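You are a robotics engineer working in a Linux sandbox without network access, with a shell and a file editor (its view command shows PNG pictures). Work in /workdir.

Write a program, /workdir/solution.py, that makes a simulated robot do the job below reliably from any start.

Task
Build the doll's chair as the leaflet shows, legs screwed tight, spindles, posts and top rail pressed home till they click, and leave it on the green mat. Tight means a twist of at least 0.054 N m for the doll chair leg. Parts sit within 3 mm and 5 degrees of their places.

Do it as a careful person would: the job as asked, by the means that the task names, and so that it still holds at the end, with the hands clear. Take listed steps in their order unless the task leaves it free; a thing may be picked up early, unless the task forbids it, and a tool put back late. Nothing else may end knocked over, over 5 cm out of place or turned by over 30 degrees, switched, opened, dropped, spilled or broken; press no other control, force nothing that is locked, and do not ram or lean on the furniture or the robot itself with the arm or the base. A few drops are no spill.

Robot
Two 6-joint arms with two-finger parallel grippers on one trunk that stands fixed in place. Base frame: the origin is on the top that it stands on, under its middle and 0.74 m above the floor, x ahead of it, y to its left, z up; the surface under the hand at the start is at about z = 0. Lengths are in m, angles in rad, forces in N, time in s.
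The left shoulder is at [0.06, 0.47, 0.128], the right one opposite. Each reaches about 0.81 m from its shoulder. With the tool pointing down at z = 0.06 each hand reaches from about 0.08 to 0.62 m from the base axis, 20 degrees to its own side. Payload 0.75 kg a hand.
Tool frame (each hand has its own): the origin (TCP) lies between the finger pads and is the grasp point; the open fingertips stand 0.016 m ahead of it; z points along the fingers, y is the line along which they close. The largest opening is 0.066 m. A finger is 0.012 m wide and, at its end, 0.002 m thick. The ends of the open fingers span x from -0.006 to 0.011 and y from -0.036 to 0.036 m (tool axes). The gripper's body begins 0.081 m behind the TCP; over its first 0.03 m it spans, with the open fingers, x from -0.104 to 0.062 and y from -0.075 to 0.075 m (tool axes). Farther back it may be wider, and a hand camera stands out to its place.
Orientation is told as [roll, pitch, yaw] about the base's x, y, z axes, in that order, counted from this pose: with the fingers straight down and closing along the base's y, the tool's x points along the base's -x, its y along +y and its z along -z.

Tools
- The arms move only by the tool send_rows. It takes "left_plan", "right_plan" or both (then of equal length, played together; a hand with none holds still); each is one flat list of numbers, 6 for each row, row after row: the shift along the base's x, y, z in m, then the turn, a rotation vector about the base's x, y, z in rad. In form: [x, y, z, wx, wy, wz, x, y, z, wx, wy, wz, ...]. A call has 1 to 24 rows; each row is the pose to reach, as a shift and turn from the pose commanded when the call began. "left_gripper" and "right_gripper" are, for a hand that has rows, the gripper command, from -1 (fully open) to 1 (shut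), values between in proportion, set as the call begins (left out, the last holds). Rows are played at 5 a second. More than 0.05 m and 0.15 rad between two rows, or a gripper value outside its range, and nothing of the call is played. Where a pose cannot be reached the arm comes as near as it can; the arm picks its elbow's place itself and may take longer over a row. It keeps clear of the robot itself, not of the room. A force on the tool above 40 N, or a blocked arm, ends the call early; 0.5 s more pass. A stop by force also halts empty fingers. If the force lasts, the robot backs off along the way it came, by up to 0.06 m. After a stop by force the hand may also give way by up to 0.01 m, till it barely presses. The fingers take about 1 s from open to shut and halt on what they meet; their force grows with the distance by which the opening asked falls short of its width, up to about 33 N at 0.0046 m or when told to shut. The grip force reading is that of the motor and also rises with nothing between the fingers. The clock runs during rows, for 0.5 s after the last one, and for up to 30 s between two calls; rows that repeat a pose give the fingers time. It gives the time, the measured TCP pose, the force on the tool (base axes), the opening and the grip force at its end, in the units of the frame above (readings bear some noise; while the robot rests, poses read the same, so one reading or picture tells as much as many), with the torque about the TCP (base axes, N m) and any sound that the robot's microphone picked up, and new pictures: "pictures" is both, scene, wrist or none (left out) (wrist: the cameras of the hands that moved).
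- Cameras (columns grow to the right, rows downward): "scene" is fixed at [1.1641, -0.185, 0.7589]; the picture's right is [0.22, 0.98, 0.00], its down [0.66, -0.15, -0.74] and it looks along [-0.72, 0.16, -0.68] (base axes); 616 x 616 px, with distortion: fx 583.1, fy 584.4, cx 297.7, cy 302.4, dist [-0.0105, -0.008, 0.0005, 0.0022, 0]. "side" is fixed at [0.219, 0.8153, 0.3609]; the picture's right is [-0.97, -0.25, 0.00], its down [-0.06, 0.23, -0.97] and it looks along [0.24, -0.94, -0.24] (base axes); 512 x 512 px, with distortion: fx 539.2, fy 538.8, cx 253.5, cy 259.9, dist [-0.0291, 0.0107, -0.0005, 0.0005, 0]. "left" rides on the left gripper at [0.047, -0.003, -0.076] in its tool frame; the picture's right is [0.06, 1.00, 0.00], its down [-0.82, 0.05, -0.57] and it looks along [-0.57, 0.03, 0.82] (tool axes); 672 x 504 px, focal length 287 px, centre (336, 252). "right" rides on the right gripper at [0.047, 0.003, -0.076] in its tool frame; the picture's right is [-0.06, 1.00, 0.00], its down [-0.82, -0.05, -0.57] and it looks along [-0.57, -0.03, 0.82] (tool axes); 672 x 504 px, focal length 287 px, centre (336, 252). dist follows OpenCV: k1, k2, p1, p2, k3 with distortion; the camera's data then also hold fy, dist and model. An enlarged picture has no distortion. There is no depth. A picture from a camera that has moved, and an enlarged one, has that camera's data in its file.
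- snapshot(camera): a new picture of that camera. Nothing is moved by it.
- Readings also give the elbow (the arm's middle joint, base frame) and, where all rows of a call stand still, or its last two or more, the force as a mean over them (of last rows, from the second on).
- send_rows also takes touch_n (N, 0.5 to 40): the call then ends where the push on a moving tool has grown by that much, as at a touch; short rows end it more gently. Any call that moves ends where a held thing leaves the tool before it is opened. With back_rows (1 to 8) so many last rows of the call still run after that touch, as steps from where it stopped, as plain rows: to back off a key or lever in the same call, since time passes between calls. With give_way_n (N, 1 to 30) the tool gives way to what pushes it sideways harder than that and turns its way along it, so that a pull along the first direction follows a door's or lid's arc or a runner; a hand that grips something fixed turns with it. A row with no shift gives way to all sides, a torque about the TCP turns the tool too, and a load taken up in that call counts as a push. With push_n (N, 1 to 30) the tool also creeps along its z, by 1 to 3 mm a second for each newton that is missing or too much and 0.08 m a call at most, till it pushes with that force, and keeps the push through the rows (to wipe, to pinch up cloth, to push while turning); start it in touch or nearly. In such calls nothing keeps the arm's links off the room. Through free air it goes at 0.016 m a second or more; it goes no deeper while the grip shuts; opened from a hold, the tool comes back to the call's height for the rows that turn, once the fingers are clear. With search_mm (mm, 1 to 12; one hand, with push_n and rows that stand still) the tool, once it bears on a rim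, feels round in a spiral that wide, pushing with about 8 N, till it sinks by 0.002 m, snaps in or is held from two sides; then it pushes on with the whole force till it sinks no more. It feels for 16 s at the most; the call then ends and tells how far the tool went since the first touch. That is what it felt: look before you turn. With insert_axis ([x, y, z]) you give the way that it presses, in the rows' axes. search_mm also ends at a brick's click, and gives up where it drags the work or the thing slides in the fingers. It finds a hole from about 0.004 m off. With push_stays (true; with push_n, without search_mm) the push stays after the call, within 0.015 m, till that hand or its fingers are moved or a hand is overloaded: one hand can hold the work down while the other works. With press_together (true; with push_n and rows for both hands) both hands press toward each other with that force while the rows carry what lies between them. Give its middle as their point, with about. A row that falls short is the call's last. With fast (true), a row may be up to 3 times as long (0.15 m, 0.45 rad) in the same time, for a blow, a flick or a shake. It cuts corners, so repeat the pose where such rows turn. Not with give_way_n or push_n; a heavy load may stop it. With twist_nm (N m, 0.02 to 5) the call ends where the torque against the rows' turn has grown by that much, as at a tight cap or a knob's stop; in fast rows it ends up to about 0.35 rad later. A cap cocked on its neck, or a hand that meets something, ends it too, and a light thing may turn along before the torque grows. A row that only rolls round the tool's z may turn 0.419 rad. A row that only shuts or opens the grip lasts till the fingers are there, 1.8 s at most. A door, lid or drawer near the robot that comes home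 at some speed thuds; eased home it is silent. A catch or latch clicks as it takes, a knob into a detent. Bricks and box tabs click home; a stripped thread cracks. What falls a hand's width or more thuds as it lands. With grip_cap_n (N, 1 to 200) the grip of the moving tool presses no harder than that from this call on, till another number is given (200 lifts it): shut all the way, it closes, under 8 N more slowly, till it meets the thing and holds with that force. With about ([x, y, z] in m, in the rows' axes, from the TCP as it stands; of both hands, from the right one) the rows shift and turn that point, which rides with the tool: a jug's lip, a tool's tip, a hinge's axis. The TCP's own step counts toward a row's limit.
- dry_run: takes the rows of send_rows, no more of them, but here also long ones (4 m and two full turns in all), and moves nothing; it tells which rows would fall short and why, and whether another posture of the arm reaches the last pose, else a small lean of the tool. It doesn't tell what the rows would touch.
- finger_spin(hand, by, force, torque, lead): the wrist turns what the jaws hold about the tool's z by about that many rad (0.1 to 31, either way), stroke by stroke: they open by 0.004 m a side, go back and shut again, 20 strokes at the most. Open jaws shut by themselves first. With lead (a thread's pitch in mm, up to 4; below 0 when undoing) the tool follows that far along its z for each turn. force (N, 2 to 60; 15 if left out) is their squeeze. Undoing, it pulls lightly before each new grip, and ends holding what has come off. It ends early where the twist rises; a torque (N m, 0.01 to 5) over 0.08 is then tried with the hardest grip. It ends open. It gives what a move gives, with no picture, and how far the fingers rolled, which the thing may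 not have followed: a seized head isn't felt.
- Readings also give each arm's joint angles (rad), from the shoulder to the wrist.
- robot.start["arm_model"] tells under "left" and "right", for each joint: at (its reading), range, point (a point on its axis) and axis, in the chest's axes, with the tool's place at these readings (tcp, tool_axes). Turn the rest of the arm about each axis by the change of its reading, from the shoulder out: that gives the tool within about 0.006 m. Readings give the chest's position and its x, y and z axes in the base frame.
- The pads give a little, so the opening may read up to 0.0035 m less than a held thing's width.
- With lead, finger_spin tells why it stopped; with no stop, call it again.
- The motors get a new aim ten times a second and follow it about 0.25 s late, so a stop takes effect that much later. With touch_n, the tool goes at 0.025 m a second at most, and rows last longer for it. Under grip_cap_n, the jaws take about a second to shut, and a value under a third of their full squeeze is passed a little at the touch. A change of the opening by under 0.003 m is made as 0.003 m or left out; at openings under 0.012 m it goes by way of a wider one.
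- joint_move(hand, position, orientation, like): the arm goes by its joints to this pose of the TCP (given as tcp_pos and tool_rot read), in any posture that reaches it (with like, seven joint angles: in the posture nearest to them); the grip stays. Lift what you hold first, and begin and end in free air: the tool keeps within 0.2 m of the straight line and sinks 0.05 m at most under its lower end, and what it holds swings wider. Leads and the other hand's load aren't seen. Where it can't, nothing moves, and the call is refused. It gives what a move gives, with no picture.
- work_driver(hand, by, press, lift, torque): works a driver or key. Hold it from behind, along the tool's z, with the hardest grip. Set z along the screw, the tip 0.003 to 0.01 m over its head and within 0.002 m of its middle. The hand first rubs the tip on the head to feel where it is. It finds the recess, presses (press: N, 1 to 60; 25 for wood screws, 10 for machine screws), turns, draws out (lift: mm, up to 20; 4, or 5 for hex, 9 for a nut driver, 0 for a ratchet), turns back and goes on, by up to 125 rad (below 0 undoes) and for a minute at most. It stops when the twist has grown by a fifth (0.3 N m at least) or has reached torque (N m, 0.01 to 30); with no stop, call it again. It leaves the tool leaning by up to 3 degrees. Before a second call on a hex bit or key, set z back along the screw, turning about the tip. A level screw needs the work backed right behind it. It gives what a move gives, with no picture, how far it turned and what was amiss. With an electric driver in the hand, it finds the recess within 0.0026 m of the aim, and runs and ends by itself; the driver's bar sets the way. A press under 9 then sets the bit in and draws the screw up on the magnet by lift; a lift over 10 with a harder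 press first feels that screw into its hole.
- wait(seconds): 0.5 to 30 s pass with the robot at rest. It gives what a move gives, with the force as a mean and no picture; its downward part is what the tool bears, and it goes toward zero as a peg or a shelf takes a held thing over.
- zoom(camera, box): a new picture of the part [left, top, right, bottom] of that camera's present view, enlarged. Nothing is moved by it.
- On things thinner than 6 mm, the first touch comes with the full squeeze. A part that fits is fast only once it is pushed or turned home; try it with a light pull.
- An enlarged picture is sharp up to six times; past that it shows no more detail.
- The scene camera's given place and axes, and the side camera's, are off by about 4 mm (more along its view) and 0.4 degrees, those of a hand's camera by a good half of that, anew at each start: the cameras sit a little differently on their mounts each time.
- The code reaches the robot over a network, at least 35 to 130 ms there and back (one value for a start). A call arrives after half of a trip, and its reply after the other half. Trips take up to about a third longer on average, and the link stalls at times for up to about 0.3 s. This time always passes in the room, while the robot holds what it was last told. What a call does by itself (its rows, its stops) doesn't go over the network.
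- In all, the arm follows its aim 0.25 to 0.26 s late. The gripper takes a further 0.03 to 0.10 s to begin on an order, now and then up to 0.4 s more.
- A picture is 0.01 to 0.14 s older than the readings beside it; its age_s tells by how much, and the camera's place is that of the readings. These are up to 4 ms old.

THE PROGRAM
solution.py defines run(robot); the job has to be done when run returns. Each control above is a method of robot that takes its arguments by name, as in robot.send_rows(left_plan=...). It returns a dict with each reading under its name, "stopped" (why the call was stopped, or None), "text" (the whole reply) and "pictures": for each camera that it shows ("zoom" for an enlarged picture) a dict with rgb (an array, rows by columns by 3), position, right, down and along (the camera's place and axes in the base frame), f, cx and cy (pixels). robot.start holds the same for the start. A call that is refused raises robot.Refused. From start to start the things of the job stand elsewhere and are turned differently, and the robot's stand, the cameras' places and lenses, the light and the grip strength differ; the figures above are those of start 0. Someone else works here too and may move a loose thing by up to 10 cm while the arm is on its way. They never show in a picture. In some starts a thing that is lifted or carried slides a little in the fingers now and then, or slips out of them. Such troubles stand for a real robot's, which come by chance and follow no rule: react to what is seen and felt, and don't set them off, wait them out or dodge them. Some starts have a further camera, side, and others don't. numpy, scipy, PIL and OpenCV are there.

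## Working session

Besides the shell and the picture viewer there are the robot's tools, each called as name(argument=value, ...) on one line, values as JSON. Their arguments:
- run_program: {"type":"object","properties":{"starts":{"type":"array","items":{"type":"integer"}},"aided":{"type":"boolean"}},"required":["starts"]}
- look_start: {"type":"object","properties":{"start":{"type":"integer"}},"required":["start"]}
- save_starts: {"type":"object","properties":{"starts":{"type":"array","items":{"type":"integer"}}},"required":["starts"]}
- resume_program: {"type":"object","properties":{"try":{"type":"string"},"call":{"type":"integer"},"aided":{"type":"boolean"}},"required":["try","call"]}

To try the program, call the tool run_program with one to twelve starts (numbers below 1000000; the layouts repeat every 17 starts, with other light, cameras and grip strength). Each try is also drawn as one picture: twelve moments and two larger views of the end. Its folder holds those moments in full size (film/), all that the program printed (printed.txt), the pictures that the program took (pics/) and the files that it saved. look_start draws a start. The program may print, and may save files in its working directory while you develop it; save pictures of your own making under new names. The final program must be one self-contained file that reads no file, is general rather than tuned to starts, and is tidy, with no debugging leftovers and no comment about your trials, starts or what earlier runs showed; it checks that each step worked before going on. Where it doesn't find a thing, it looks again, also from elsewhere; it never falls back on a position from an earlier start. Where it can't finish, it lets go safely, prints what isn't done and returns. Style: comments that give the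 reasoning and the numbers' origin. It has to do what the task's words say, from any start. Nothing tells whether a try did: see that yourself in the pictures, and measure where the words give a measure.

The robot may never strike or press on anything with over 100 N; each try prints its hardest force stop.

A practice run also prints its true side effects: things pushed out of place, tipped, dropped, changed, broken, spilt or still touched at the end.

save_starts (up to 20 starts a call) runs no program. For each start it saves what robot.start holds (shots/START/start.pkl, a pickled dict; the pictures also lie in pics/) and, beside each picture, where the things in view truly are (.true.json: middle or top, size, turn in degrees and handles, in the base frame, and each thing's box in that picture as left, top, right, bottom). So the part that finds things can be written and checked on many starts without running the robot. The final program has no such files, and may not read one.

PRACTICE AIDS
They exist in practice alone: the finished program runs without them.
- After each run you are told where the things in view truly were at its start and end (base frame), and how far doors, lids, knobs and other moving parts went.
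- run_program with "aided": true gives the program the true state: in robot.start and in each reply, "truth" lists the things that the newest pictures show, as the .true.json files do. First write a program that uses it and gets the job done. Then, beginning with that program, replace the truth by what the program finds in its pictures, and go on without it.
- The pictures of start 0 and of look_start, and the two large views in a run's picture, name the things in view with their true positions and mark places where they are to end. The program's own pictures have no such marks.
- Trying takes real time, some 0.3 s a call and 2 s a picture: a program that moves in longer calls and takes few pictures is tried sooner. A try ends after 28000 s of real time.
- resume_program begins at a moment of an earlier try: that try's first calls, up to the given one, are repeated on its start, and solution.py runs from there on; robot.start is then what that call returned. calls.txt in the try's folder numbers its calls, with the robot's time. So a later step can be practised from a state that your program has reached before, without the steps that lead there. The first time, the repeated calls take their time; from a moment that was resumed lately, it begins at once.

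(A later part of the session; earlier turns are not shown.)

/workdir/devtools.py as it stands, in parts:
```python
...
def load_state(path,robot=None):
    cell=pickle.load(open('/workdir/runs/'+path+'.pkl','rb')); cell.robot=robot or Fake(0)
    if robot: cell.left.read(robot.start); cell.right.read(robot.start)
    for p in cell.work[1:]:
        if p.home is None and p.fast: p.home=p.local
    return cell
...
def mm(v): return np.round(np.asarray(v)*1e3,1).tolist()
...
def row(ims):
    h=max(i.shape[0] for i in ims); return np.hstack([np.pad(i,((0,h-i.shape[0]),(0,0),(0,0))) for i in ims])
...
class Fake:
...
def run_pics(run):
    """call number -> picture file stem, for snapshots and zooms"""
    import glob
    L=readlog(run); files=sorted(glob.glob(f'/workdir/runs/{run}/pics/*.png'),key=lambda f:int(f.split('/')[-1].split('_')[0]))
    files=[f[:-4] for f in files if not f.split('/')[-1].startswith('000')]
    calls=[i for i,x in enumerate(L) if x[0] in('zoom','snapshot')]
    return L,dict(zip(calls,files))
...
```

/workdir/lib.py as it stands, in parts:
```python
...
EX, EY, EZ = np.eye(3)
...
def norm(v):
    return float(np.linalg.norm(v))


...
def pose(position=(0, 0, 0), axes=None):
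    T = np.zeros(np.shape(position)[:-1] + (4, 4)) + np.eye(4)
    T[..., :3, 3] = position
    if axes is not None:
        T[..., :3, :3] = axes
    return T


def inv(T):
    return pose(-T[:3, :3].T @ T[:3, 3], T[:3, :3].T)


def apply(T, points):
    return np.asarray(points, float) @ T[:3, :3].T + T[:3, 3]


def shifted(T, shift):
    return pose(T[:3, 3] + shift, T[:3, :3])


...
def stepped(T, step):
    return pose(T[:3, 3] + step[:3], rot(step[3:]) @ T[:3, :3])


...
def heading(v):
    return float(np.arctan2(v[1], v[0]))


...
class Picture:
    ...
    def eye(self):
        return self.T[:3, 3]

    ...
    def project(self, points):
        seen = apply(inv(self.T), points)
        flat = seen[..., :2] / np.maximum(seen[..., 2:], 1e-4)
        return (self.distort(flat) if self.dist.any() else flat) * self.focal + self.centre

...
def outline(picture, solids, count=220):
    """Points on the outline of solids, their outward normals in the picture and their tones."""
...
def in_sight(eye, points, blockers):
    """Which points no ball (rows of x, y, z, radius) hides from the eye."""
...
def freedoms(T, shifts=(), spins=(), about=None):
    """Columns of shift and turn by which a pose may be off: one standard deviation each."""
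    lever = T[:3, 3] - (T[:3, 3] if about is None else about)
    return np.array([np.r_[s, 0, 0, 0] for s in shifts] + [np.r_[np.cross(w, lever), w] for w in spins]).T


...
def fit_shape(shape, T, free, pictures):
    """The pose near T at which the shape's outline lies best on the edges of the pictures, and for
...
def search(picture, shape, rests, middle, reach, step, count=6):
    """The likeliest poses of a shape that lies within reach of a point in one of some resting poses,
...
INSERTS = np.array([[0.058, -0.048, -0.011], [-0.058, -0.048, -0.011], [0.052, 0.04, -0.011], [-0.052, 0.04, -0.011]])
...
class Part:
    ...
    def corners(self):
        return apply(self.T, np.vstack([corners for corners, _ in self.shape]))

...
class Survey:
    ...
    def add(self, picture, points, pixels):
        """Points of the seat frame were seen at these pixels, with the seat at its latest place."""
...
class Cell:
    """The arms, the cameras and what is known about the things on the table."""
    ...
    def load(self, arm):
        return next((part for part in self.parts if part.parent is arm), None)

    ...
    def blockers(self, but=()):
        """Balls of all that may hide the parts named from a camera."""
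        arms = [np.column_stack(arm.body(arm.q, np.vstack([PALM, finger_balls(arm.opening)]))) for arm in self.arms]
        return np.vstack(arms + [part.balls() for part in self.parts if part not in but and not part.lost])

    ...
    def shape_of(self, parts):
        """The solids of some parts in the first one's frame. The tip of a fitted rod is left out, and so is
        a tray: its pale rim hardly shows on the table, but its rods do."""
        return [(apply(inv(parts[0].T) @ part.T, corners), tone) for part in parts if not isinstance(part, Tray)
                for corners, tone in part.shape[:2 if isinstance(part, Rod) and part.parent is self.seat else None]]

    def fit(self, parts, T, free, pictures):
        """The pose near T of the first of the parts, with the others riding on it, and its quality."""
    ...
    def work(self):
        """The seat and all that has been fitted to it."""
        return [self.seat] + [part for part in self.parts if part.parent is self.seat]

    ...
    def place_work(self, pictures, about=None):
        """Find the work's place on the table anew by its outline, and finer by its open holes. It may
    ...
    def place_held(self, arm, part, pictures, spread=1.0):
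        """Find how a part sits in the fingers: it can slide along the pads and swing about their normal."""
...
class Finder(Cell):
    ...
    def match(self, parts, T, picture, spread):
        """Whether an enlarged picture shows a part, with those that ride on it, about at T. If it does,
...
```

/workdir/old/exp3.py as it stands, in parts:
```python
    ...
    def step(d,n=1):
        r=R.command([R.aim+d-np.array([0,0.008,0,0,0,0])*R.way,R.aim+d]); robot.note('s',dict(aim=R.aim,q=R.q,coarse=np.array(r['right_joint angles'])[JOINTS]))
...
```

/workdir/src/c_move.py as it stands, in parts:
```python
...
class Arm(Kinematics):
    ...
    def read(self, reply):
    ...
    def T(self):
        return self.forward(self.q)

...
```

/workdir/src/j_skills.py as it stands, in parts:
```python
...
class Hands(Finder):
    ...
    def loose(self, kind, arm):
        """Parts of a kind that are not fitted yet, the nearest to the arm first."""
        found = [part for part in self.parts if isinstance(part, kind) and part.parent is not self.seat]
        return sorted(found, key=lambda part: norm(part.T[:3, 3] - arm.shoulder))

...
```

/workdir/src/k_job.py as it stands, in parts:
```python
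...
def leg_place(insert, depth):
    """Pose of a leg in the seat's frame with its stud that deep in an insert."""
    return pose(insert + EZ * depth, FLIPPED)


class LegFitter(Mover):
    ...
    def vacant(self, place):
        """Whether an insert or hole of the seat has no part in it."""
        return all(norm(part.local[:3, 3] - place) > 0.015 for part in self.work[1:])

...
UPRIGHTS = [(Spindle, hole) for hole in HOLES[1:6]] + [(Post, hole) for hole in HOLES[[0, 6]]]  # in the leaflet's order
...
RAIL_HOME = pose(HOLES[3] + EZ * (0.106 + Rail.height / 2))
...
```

View /workdir/view/a.png

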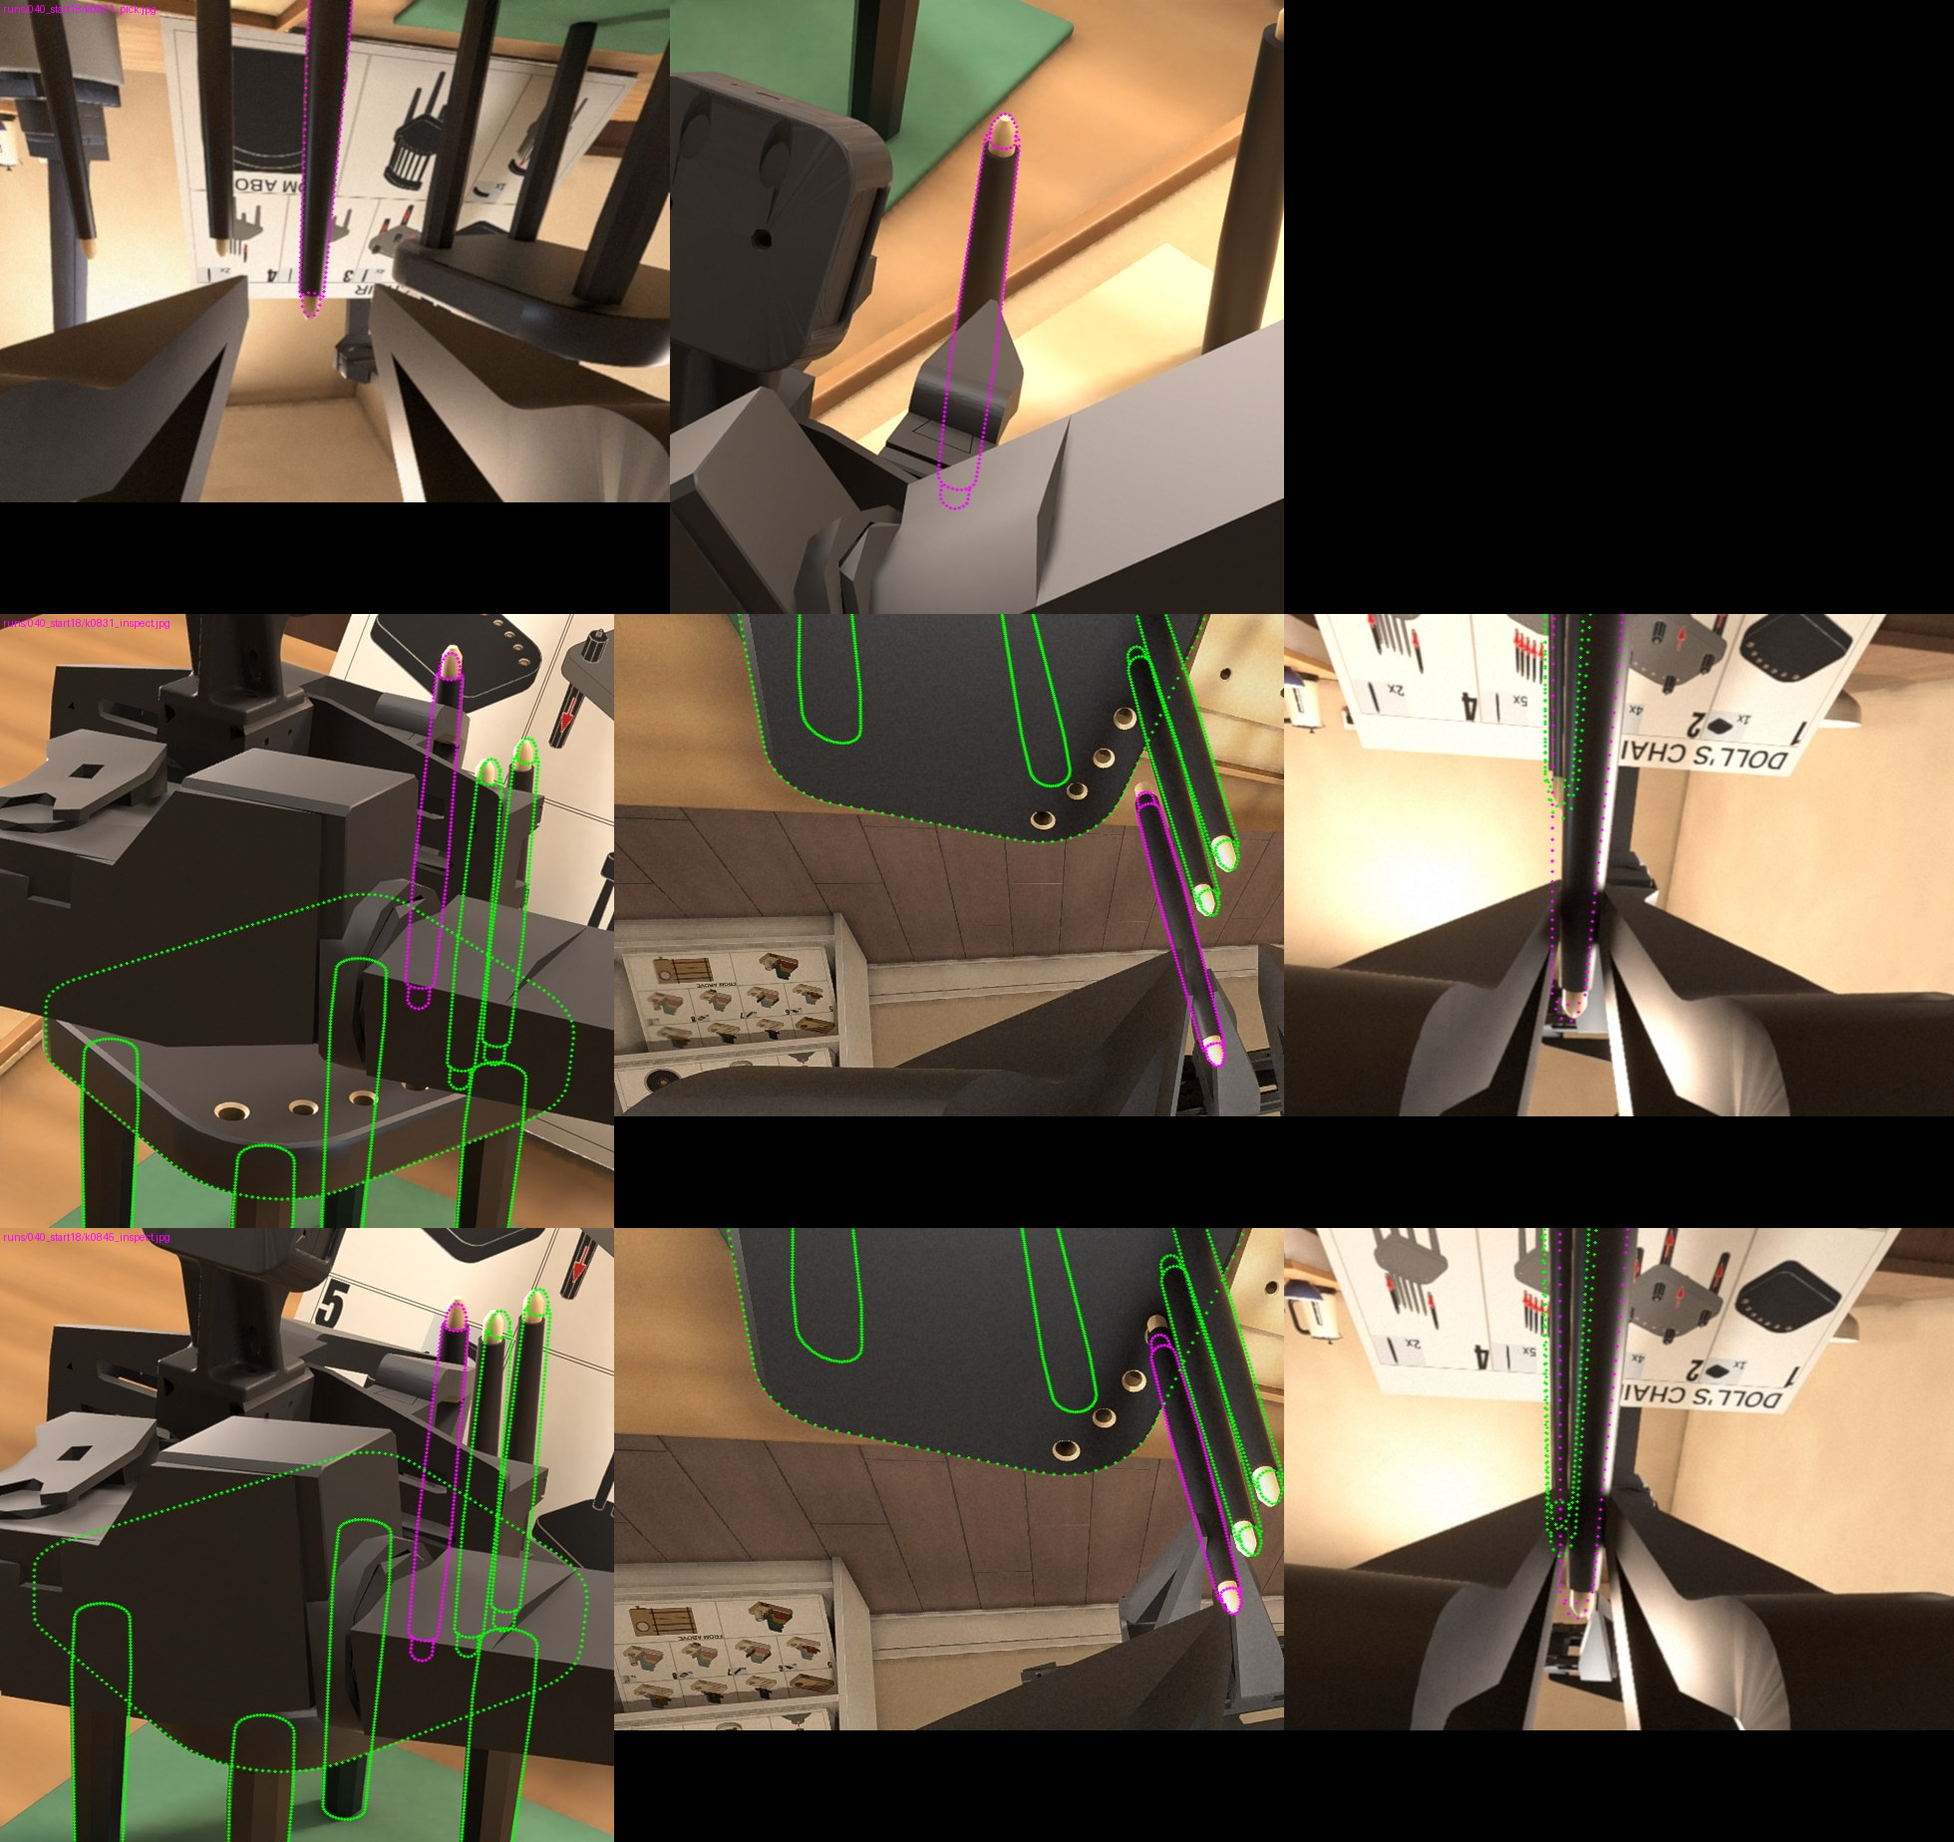

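```bash
cd /workdir; cat > t7.py <<'EOF'
"""summary of near misses in runs"""
import sys,glob,re,numpy as np
for d in sorted(glob.glob('runs/'+sys.argv[1])):
    try: lines=open(d+'/notes.txt').read().split('\n')
    except FileNotFoundError: continue
    out=[]; step=''; deltas=[]; sunk=None
    for i,l in enumerate(lines):
        m=re.match(r'\[(\d+) \d+s\] (\S+) ?(.*)',l)
        if not m:
            if re.search('thud|crack|leant|stopped',l): out.append(l.strip()[:70])
            continue
        n,k,rest=m.groups(); v=[float(x) for x in re.findall(r'-?\d+\.?\d*',rest)]
        if k=='==': step=rest; tries=0
        if k=='!!': out.append(f'{n} {rest[:60]}')
        if k=='held' and 'down' not in rest and (np.linalg.norm(v[:3])>(4 if 'leg' not in step else 6) or min(v[6:])<0.3): out.append(f'{n} held({step[8:]}) {v[:3]} {v[6:]}')
        if k=='entered' and np.hypot(*v[:2])>(1.5 if 'spindle' in step or 'post' in step else 3): out.append(f'{n} entered({step[8:]}) {v}')
        if k=='enter':
            tries+=1; sunk=v[-4]
            if tries>1: out.append(f'{n} again({step[8:]})')
        if k=='push' and v[0]==12 and sunk is not None and ('spindle' in step or 'post' in step): deltas.append((sunk,round(4+v[3],1))); sunk=None
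        if k=='straighten': out.append(f'{n} straighten {v}')
        if k=='pressed' and v[1]==0: out.append(f'{n} no click')
        if k in('pick',) and (np.linalg.norm(v[:3])>8 or np.mean(v[6:])<0.5): out.append(f'{n} pick {rest}')
        if k=='work' and v[6]<0.5: out.append(f'{n} work q {v[6]}')
    print(d[5:],'|','; '.join(out[:14])); 
    if len(sys.argv)>2: print('    ',deltas)
EOF
python3 t7.py '040_*' d
```

```text
040_start18 | 709 held(a spindle) [3.6, 4.3, -0.2] [0.26, 0.61, 0.55]; 717 held(a spindle) [-1.9, -1.7, 2.0] [0.25, 0.57, 0.62]; 717 entered(a spindle) [-3.1, 0.4, -0.1]; 727 again(a spindle); 730 held(a spindle) [0.1, 0.9, -1.6] [0.24, 0.57, 0.6]; 789 held(a spindle) [-0.0, -0.3, 0.6] [0.14, 0.69, 0.61]; 831 held(a spindle) [2.8, 7.2, -0.1] [0.59, 0.64, 0.5]; 845 entered(a spindle) [2.2, 1.6, -1.0]; >> 857 send_rows ['heard: thud, thud']; 867 no click; 873 TROUBLE the spindle is not in its place ['<lambda>:2275', 'f; 1004 TROUBLE no grip on the spindle ['<lambda>:2275', 'fit_uprigh; 1023 TROUBLE no grip on the spindle ['<lambda>:2275', 'fit_uprigh; 1039 TROUBLE no grip on the spindle ['<lambda>:2275', 'fit_uprigh
     [(0.7, 6.1), (1.2, 5.1), (0.9, 2.0), (0.1, 3.4), (-0.3, 4.7)]
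040_start19 | 110 work q 0.47; 683 held(a spindle) [-6.3, -4.5, 1.2] [0.78, 0.56, 0.6]; 1071 straighten [0.18]; 1084 straighten [0.48]; 1097 straighten [1.0]; 1117 straighten [0.47]; 1128 straighten [0.4]; 1141 straighten [0.68]; 1157 straighten [1.0]; 1180 straighten [0.3]; 1194 straighten [0.56]; 1204 straighten [1.0]
     [(1.2, 4.5), (0.5, 5.7), (1.0, 3.8), (0.2, 2.7), (0.8, 4.6), (1.0, 4.7), (0.3, 4.0)]
040_start22 | 
     [(0.2, 3.8), (1.0, 4.0), (0.3, 4.6), (-0.1, 4.0), (0.2, 4.2), (0.4, 4.5), (2.8, 3.8)]
040_start24 | 949 held(a spindle) [0.1, -0.3, 0.2] [0.59, 0.74, 0.26]; 1115 straighten [0.52]; 1167 again(the top rail)
     [(1.7, 3.7), (1.1, 4.4), (0.8, 4.4), (1.4, 4.4), (0.6, 3.7), (0.8, 3.1), (-0.3, 3.9)]
040_start25 | 1114 straighten [0.38]; 1128 straighten [0.91]; 1140 straighten [0.39]; 1229 again(the top rail)
     [(0.6, 4.3), (2.0, 4.5), (-0.8, 3.8), (-0.2, 4.4), (0.2, 4.0), (0.3, 4.7), (1.0, 4.4)]
040_start26 | 737 held(a spindle) [0.2, -0.2, -0.9] [0.76, 0.57, 0.21]; 900 held(a spindle) [1.1, -1.2, -0.2] [0.72, 0.67, 0.23]; 1009 held(a post) [0.1, -1.2, 1.3] [0.29, 0.5, 0.6]; 1108 straighten [0.18]; 1120 straighten [0.31]; 1132 straighten [1.0]; 1149 straighten [0.53]; 1162 straighten [0.8]; 1183 straighten [0.26]; 1196 straighten [0.36]; 1212 straighten [1.0]; 1229 straighten [0.43]; 1243 straighten [0.88]; 1254 straighten [0.56]
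     [(0.5, 5.4), (1.2, 4.0), (0.1, 4.3), (1.9, 4.5), (1.2, 4.0), (-1.0, 6.4), (0.9, 5.1)]
040_start28 | 1084 straighten [1.0]; 1098 straighten [0.91]; 1114 straighten [0.98]; 1166 held(the top rail) [1.0, 0.6, 0.8] [0.68, 0.69, 0.23]; 1186 held(the top rail) [0.3, 0.1, -0.1] [0.7, 0.62, 0.24]
     [(0.6, 4.5), (0.2, 3.5), (0.9, 4.6), (-0.0, 4.0), (0.8, 3.7), (-0.1, 3.7), (1.9, 4.8)]
040_start29 | 1044 held(a post) [-1.6, -9.5, 1.8] [0.45, 0.63]; 1060 held(a post) [2.0, 3.8, 1.8] [0.48, 0.58]; 1060 entered(a post) [4.5, 2.2, 1.6]; 1064 held(a post) [-1.8, -3.7, -0.7] [0.47, 0.62]; 1070 again(a post); 1073 held(a post) [2.2, 7.2, 0.6] [0.5, 0.65]; 1073 entered(a post) [6.5, 4.0, 1.2]; 1084 again(a post); 1087 held(a post) [0.8, -0.7, -1.1] [0.02, 0.51, 0.6]; 1123 straighten [1.0]
     [(1.2, 2.8), (0.9, 4.6), (0.3, 4.0), (0.3, 3.8), (2.2, 3.7), (0.7, 4.8), (-0.6, 4.7)]
040_start31 | 1086 entered(a post) [-0.8, -1.8, 0.3]; 1123 straighten [1.0]; 1157 held(the top rail) [4.0, 2.3, 0.4] [0.6, 0.56, 0.47]; 1175 again(the top rail)
     [(1.3, 4.8), (2.9, 4.4), (-0.1, 4.4), (2.1, 3.8), (0.4, 4.8), (0.5, 4.3), (-0.6, 3.2)]
```

```bash
cd /workdir; cp lib.py old/lib040.py; cat > t8.py <<'EOF'
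import sys,glob,re,numpy as np
for d in sorted(glob.glob('runs/'+sys.argv[1])):
    lines=open(d+'/notes.txt').read().split('\n'); print(d[5:]); cur=[]; on=False
    for l in lines:
        m=re.match(r'\[(\d+) \d+s\] (\S+) ?(.*)',l)
        if not m: continue
        n,k,rest=m.groups(); v=[float(x) for x in re.findall(r'-?\d+\.?\d*',rest)]
        if k=='==': on='rail' in rest
        if not on: continue
        if k=='back': cur.append(f'{rest[0]}{v[0]:+.1f}({v[1]:+.1f},{v[2]:+.1f})'); nb=n
        elif cur: print('  ',nb,' '.join(cur)); cur=[]
        if k in('enter','entered','!!','above') : print('      ',n,k,rest[:60])
EOF
python3 t8.py '040_start[123][9456]'
```

```text
040_start19
   1071 s-1.0(-0.5,+1.5) s+0.0(-0.5,+1.0) s-1.0(-0.7,+2.0) s+0.4(-0.5,+0.8) p+0.4(+0.1,+0.8) s+0.0(-0.1,+0.2) p-0.8(+1.6,-3.1)
   1117 s-0.7(-0.4,+1.0) s-0.1(-0.4,+1.5) s-0.6(-0.9,+0.3) s-0.4(-0.5,+1.6) p-0.3(-0.5,+2.6) s+0.3(-0.1,+0.6) p-0.2(+0.3,-3.8)
   1180 s-0.9(-0.8,+1.5) s-0.5(-0.4,+1.1) s-1.0(-1.2,+1.3) s-1.0(-0.1,+0.8) p-0.3(-0.0,+0.8) s-0.7(-0.9,+2.5) p-0.9(+0.8,-1.7)
       1270 above [-0.1, -0.6, 3.2]
       1271 enter 5.7 [0.5, -0.6, -5.7]
       1274 entered [-0.2, 0.1, -6.2]
040_start24
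   1115 s-0.1(+0.3,-0.4) s-0.3(+0.1,-0.3) s+0.1(+0.3,-0.1) s+0.0(+0.1,-0.3) p-0.5(+0.3,+0.2) s-0.8(+0.8,-1.3) p-0.9(+0.8,-0.7)
   1133 s+0.1(+0.3,-0.4) s+0.0(+0.1,-0.4) s+0.3(+0.4,-0.3) s+0.3(+0.1,-0.5) p-0.1(-0.2,+0.5) s-0.3(+0.4,-0.1) p-0.4(+1.0,-1.0)
       1154 above [0.2, 0.3, 3.6]
       1160 enter 1.9 [-1.4, -0.2, -1.9]
       1166 above [-0.4, -0.3, 3.3]
       1167 enter 6.4 [-0.3, -0.6, -6.4]
       1170 entered [-0.2, -0.2, -6.4]
040_start25
   1114 s-1.3(+0.2,-0.7) s-0.9(-0.0,-0.4) s-1.1(+0.6,-0.9) s-1.0(+0.6,-1.3) p-1.7(+1.1,-2.3) s-1.3(+0.8,-1.3) p-0.7(+0.3,+0.7)
   1155 s+0.0(+0.0,-0.3) s-0.4(-0.1,-0.3) s-2.4(+0.3,-0.3) s+0.7(+0.0,+0.8) p-2.5(-0.7,+0.2) s-0.4(-0.5,+1.1) p-0.3(+0.5,+0.4)
       1207 above [-0.3, 0.2, 2.7]
       1213 enter 0.9 [-0.1, 2.0, -0.9]
       1228 above [-0.5, 0.0, 3.1]
       1229 enter 4.2 [-0.2, 0.3, -4.2]
       1232 entered [0.3, 0.3, -4.1]
040_start26
   1108 s+1.1(-0.2,+1.1) s-1.5(-0.2,+1.5) s-1.4(-0.3,+1.7) s+0.7(-0.3,+1.2) p-0.1(+4.0,+3.1) s-0.7(-0.8,+2.2) p-1.2(-0.7,+2.1)
   1183 s+1.2(-0.2,+1.4) s-0.7(-0.3,+1.1) s-0.4(-0.9,+1.8) s+0.2(-0.3,+1.7) p-0.4(-1.8,-2.4) s-0.2(-1.7,+2.2) p-0.9(-0.2,+0.4)
   1243 s+1.3(-0.4,+1.1) s-1.6(-0.5,+0.9) s-1.4(-1.2,+0.4) s+0.8(-0.3,+0.2) p-0.2(-0.6,+3.0) s-0.9(-1.9,+0.7) p-1.4(-0.2,+0.3)
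       1318 above [-0.5, -0.3, 2.7]
       1324 enter 3.5 [-0.8, -0.7, -3.5]
       1327 entered [-0.4, -1.1, -2.3]
       1336 above [0.4, 0.4, 3.6]
       1342 enter 2.1 [1.0, 0.8, -2.1]
       1354 above [0.2, 0.5, 2.4]
       1360 enter 2.3 [0.2, -0.6, -2.3]
       1364 !! TROUBLE the rail does not go into its hole ['fit_rail:2169',
   1383 s+0.8(-0.3,-0.7) s+0.8(-0.7,+0.7) s-0.5(-1.0,+2.0) s-0.2(-0.7,-1.1) p-0.1(-1.9,+2.2) s+0.0(-1.5,+2.3) p+0.2(-0.5,+3.6)
   1443 s-0.2(-0.3,+1.7) s-1.2(-0.9,+2.0) s-0.7(-1.7,+1.1) s-1.5(-0.7,+1.7) p-0.4(-2.5,+1.3) s-0.4(-2.6,+1.5) p-1.0(+0.2,+0.2)
   1526 s+0.6(+0.7,+1.9) s+0.1(+0.0,-1.2) s-1.7(-1.0,-0.1) s-1.9(-0.5,-0.2) p-0.2(-1.7,+2.0) s-1.1(-1.2,+1.4) p+0.0(+0.2,-0.6)
       1591 above [-0.1, -0.3, 1.9]
       1592 enter 5.3 [-0.3, -0.9, -5.3]
       1595 entered [-0.5, -0.3, -5.5]
040_start29
   1123 s-0.6(+0.0,-0.2) s+0.1(-0.0,+0.5) s-0.3(+0.2,+0.1) s-0.7(-0.1,-0.1) p+0.0(+5.9,+2.6) s-0.3(+0.0,+0.3) p-1.1(-0.2,-0.9)
   1138 s-3.2(-0.1,-0.3) s-0.0(-0.2,+0.4) s-0.5(+0.1,-0.1) s-3.5(-0.3,-0.3) p-0.2(+0.2,-0.5) s-0.6(-0.1,+0.0) p-1.0(-0.6,-1.1)
       1184 above [0.4, 0.3, 3.7]
       1185 enter 6.2 [-1.1, -0.3, -6.2]
       1188 entered [-0.5, -0.0, -6.4]
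```

```bash
cd /workdir; cat >> devtools.py <<'EOF'
def moments(run):
    """rebuild from the notes: (kind, call, cell, arm, part, mouth, step) just before each inspect / inspect_back"""
    import re,glob,os
    L,P=run_pics(run); ev=[]
    for l in open(f'/workdir/runs/{run}/notes.txt'):
        m=re.match(r'\[(\d+) \d+s\] (\S+) ?(.*)',l)
        if m: ev.append((int(m[1]),m[2],m[3],[float(x) for x in re.findall(r'-?\d+\.?\d*',m[3])]))
    cuts=[i for i,e in enumerate(ev) if e[1]=='==']+[len(ev)]
    def read(c,n):
        for x in L[max(n-40,0):n+1]:
            for a in c.arms: a.read(x[2])
    for i,j in zip(cuts,cuts[1:]):
        n0,_,what,_=ev[i]; E=ev[i+1:j]
        if not what.startswith('fitting') or not os.path.exists(f'/workdir/runs/{run}/s{n0:04d}.pkl'): continue
        c=load_state(f'{run}/s{n0:04d}'); K={'leg':Leg,'spindle':Spindle,'post':Post,'rail':Rail}[what.split()[-1]]
        arm=c.right if K in(Leg,Rail) else c.left; seatT=c.seat.T; seats={}; last=None
        for n,k,rest,v in E:
            if k=='taken': seatT=None
            if k=='work' and seatT is not None: seats[n]=seatT; seatT=stepped(seatT,np.array(v[:6])/1e3); last=n
            if k=='discs' and seatT is not None: seatT=stepped(seatT,np.array([v[1],v[2],0,0,0,v[3]])/1e3)
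            if k=='back' and K is Rail and n in seats and ('b',n) not in seats:
                seats['b',n]=1; d=copy.deepcopy(c); d.seat.T=seats[n]; read(d,n); yield 'back',n,d,None,None,None,what
            if k=='enter' and 'first' not in seats and seatT is not None: seats['first']=(n,seatT,np.array(v[-3:])/1e3)
        if 'first' not in seats: continue
        n1,S,off=seats['first']; read(c,n1)
        if K is Leg: mouth=leg_place(min(INSERTS,key=lambda p:norm((apply(S,p)-arm.T[:3,3])[:2])),0)
        elif K is Rail: mouth=shifted(RAIL_HOME,EZ*.009)
        else: mouth=pose(next(h for _,h in UPRIGHTS if c.vacant(h)))
        part=c.load(arm) or min(c.loose(K,arm),key=lambda p:p.parent is None); part.parent=arm; part.local=inv(arm.T)@shifted(S@mouth,off)
        helds=[(n,v) for n,k,rest,v in E if k=='held' and 'down' not in rest and n-1 in seats]
        n,v=[h for h in helds if h[0]<n1][-1]; read(c,n); part.T=stepped(part.T,-np.array(v[:6])/1e3)
        for n,v in helds:
            read(c,n); d=copy.deepcopy(c); d.seat.T=seats[n-1]
            yield 'held',n,d,getattr(d,arm.name),d.parts[c.parts.index(part)],mouth,what
def dataset(pattern):
    import glob
    out=[]
    for d in sorted(glob.glob('/workdir/runs/'+pattern)):
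        run=d.split('/')[-1]
        try: L,P=run_pics(run)
        except Exception: continue
        for kind,n,c,arm,part,mouth,what in moments(run):
            calls=[n-2,n-1,n] if kind=='held' else [i for i in (n-2,n-1,n) if i in P and all(j in P for j in range(i,n))]
            c.robot=None; out.append(dict(run=run,kind=kind,n=n,cell=c,arm=arm,part=part,mouth=mouth,what=what,pics=[(L[i][1]['camera'],P[i]) for i in calls]))
    return out
def open_moment(m):
    import json
    m=copy.deepcopy(m); c=m['cell']; c.robot=Fake.__new__(Fake); c.robot.n=m['n']; c.robot.t=0; c.robot.truth=None; pics=[]
    for cam,stem in m['pics']:
        d=json.load(open(stem+'.json')); d['rgb']=cv2.imread(stem+'.png')[...,::-1]; pics.append(Picture(d,getattr(c,cam)))
    return m,c,pics
EOF
cat > t9.py <<'EOF'
from devtools import *
D=dataset('040_*'); pickle.dump(D,open('view/ds040.pkl','wb')); print(collections.Counter((m['kind'],m['what']) for m in D))
EOF
time python3 t9.py; cat > t10.py <<'EOF'
from devtools import *
Cell.note=lambda *a:None
D=pickle.load(open('view/ds040.pkl','rb')); seen=set()
for m0 in D:
    if m0['kind']!='back' or m0['run'] in seen: continue
    seen.add(m0['run']); m,c,pics=open_moment(m0); c.place_work(pics); T=c.seat.T; out=[]
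    for p in pics:
        row_=[]
        for name,parts in (('low',c.work[:5]),('back',[c.seat]+c.work[5:])):
            x,y=p.T[:3,0],p.T[:3,1]
            if name=='back': 
                shape=c.shape_of(parts)[1:]; p.blockers=c.blockers(c.work); T2,q=fit_shape(shape,T,freedoms(T,[x*.002,y*.002]),[p])
            else: T2,q=c.fit(parts,T,freedoms(T,[x*.002,y*.002]),[p])
            row_.append(f"{name} {mm((T2[:3,3]-T[:3,3])@p.T[:3,:2])} {q[0]:.2f}")
        out.append(p.owner.name+' '+' '.join(row_))
    print(m['run'],m['n'],' | '.join(out))
EOF
python3 t10.py
```

```text
Counter({('held', 'fitting a spindle'): 92, ('held', 'fitting a post'): 36, ('held', 'fitting the top rail'): 24, ('back', 'fitting the top rail'): 21, ('held', 'fitting a leg'): 18})
040_start19 1071 scene low [0.1, -0.1] 0.80 back [0.0, -0.1] 0.83 | left low [-0.3, 0.3] 0.71 back [-0.3, -0.0] 0.82
040_start22 1059 scene low [-0.1, -0.1] 0.79 back [-0.0, 0.0] 0.65 | left low [0.2, -0.1] 0.74 back [0.3, -0.4] 0.80
040_start24 1115 scene low [0.1, -0.3] 0.80 back [-0.1, -0.1] 0.72 | left low [0.0, 0.1] 0.74 back [0.3, 0.3] 0.79
040_start25 1114 scene low [-0.2, 0.1] 0.84 back [-0.1, 0.1] 0.81 | left low [0.1, -0.3] 0.78 back [0.3, -0.5] 0.82
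040_start26 1108 scene low [-0.1, -0.1] 0.68 back [-0.3, 0.3] 0.77 | left low [-0.1, 0.2] 0.75 back [-0.2, 0.0] 0.76
040_start28 1084 scene low [0.2, -0.2] 0.80 back [-0.1, -0.1] 0.72 | left low [0.3, 0.1] 0.79 back [0.1, -0.1] 0.85
040_start29 1123 scene low [-0.0, 0.1] 0.77 back [-0.0, 0.4] 0.74 | left low [-0.1, 0.1] 0.80 back [0.0, -0.3] 0.75
040_start31 1123 scene low [-0.1, -0.2] 0.82 back [0.0, 0.1] 0.78 | left low [-0.0, -0.1] 0.56 back [0.0, -0.1] 0.75
real	0m2.974s
user	0m2.855s
sys	0m0.208s
```

```bash
cd /workdir; cat > t11.py <<'EOF'
from devtools import *
import sys
Cell.note=lambda *a:None
D=pickle.load(open('view/ds040.pkl','rb')); rows=[]
for m0 in D:
    if (m0['run'][-2:],m0['n']) not in (('26',1108),('19',1071)): continue
    m,c,pics=open_moment(m0); c.place_work(pics); ims=[]
    for p in pics:
        im=p.rgb[...,::-1].astype(np.uint8).copy()
        pts=p.project(np.vstack([r.corners() for r in c.work[5:]])); lo=np.maximum(pts.min(0).astype(int)-10,0); hi=pts.max(0).astype(int)+10
        k=min(900/(hi-lo)[0],620/(hi-lo)[1]); big=cv2.resize(im[lo[1]:hi[1],lo[0]:hi[0]],None,fx=k,fy=k,interpolation=cv2.INTER_CUBIC)
        for r in c.work[5:]:
            q,_,_=outline(p,[(apply(r.T,a),t) for a,t in r.shape[:2]],60)
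            for u in (p.project(q)-lo+.5)*k-.5: cv2.circle(big,(int(u[0]),int(u[1])),1,(0,255,0),-1)
        ims.append(big); print(p.owner.name,np.degrees(heading(c.seat.T[:3,3]-p.eye)).round(),np.degrees(heading(c.seat.T[:3,1])).round(),p.eye.round(2))
    rows.append(row(ims))
w=max(r.shape[1] for r in rows); cv2.imwrite('view/a.png',np.vstack([np.pad(r,((0,0),(0,w-r.shape[1]),(0,0))) for r in rows]))
EOF
rm -f view/a.png; python3 t11.py
```

```text
scene 144.0 123.0 [ 1.   -0.48  0.73]
left -57.0 123.0 [0.26 0.16 0.42]
scene -25.0 126.0 [-0.23  0.25  0.94]
left -54.0 126.0 [0.27 0.17 0.45]
```

View /workdir/view/a.png

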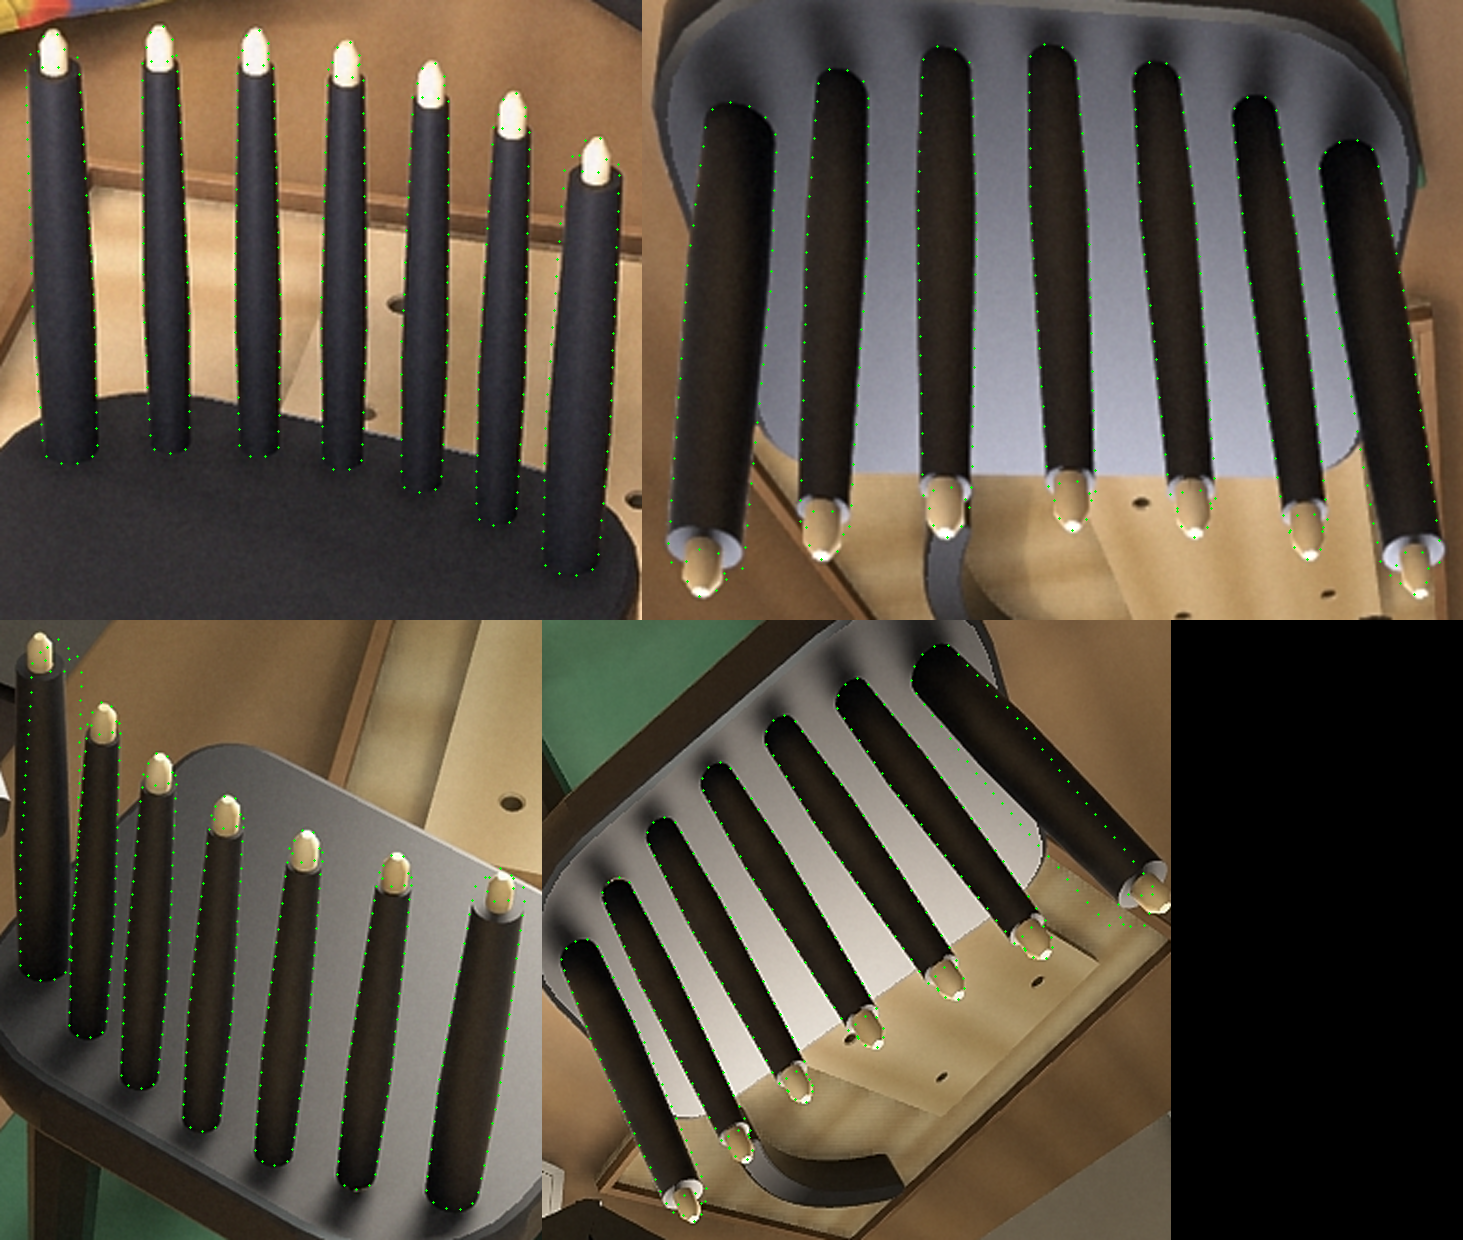

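```bash
cd /workdir; cat > t12.py <<'EOF'
"""score the held fit: tip miss at the last (successful) entry, predicted from each inspect"""
from devtools import *
import sys
Cell.note=lambda *a:None
def steps(D):
    G=collections.defaultdict(list)
    for m in D:
        if m['kind']=='held' and isinstance(m['part'],Rod): G[m['run'],m['what'],len(m['cell'].work),tuple(m['mouth'][:3,3].round(3)),len(m['cell'].loose(type(m['part']),m['arm'])),m['n']>=902 and m['run'][-2:]=='18'].append(m)
    return list(G.values())
def prepared():
    import os
    if os.path.exists('view/ds040b.pkl'): return pickle.load(open('view/ds040b.pkl','rb'))
    out=[]
    for ms in steps(pickle.load(open('view/ds040.pkl','rb'))):
        for m0 in ms:
            m,c,pics=open_moment(m0); c.place_work(pics[:2]); m0['cell'].seat.T=c.seat.T
        out.append(ms)
    pickle.dump(out,open('view/ds040b.pkl','wb')); return out
def score(method,show=True):
    errs=[]; bad=[]
    for ms in prepared():
        end=ms[-1]; hole=end['cell'].seat.T@end['mouth']
        for m0 in ms:
            if m0['run'][-2:]=='18' and m0['n'] in(831,845): end_=None
            m,c,pics=open_moment(m0); ok=method(c,m['arm'],m['part'],pics)
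            e=apply(inv(hole),(end['arm'].T@m['part'].local)[:3,3])*1e3
            if m0['run'][-2:]=='18' and m0['n'] in(831,845): bad.append(f"[dropped {m0['n']} {e.round(1)}]"); continue
            errs.append(norm(e[:2]))
            if norm(e[:2])>2 or not ok: bad.append(f"{m['run'][-2:]}/{m['n']}{m['part'].name[0]}:{norm(e[:2]):.1f}{'' if ok else '?'}")
    errs=np.array(errs); print(f'median {np.median(errs):.2f} p90 {np.percentile(errs,90):.2f} >1.5:{np.sum(errs>1.5)}/{len(errs)}',' '.join(bad),flush=True)
if __name__=='__main__':
    score(lambda c,a,p,pics:c.place_held(a,p,pics))
    score(lambda c,a,p,pics:c.place_held(a,p,pics[:2]))
    score(lambda c,a,p,pics:c.place_held(a,p,pics[1:]))
EOF
time python3 t12.py
```

```text
median 0.53 p90 2.00 >1.5:17/144 18/709s:3.5 18/717s:2.0 18/721s:2.1 18/730s:2.3 [dropped 831 [ 2.8  2.1 -0.9]] [dropped 845 [ 2.7  1.9 -4.1]] 22/103l:2.5 24/101l:2.6 24/997p:2.2 29/884s:17.4 29/1044p:7.2 29/1060p:2.7 29/1064p:6.7 29/1073p:4.3 29/1077p:7.2 29/1087p:8.3 31/94l:2.6
median 0.55 p90 2.59 >1.5:29/144 18/709s:2.7 18/721s:2.2 18/730s:3.3 18/789s:1.5? [dropped 831 [-4.5 -3.3 -0.8]] [dropped 845 [-3.6 -1.9 -2.3]] 18/966s:2.1 22/103l:2.7 24/101l:3.1 24/997p:2.1 26/1009p:3.7 26/1019p:4.3 29/705s:2.5? 29/719s:2.5? 29/762s:2.7 29/993p:3.4 29/1000p:3.1 29/1044p:3.8? 29/1060p:3.8? 29/1064p:3.8? 29/1073p:3.8? 29/1077p:3.8? 29/1087p:3.8? 31/94l:2.4
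median 0.77 p90 3.25 >1.5:32/144 18/709s:3.4 18/721s:2.1 18/730s:2.5 [dropped 831 [-1.6 -1.1 -4.5]] [dropped 845 [ 2.4  1.7 -4.3]] 19/697s:4.0 22/103l:2.4 22/743s:2.6 24/101l:3.5 24/938s:5.3 24/949s:8.7 24/997p:2.1 25/897s:11.6 25/907s:6.7 26/737s:2.8 26/900s:5.0 28/815s:5.6 29/884s:16.1 29/943s:2.9 29/1044p:7.2 29/1060p:2.7 29/1064p:6.7 29/1073p:4.3 29/1077p:7.2 29/1087p:8.2 31/94l:2.3 31/881s:2.3
real	1m3.507s
user	1m42.396s
sys	0m1.497s
```

```bash
cd /workdir; cat > t13.py <<'EOF'
from t12 import *
want=[tuple(a.split('/')) for a in sys.argv[1:]]; rows=[]
for ms in prepared():
    for m0 in ms:
        if (m0['run'][-2:],str(m0['n'])) not in want: continue
        m,c,pics=open_moment(m0); a,r=m['arm'],m['part']; c.place_held(a,r,pics); ims=[]; bl=c.blockers([r])
        for p in pics:
            im=p.rgb[...,::-1].astype(np.uint8).copy()
            q,_,_=outline(p,[(apply(r.T,x),t) for x,t in r.shape],90); s=in_sight(p.eye,q,bl)
            for u,v in zip(p.project(q),s): cv2.circle(im,(int(u[0]+.5),int(u[1]+.5)),1,(0,255,0) if v else (0,0,255),-1)
            ims.append(cv2.resize(im,None,fx=500/im.shape[0],fy=500/im.shape[0],interpolation=cv2.INTER_AREA))
        print(m['run'],m['n'],[int(np.degrees(heading(r.T[:3,3]-p.eye))) for p in pics],int(np.degrees(heading(a.T[:3,2]))))
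        rows.append(row(ims))
cv2.imwrite('view/a.png',np.vstack(rows))
EOF
rm -f view/a.png; python3 t13.py 29/884 29/1044 18/709
```

```text
040_start18 709 [-102, 40, -126] -128
040_start29 884 [-94, 54, -113] -115
040_start29 1044 [-89, 58, -102] -105
```

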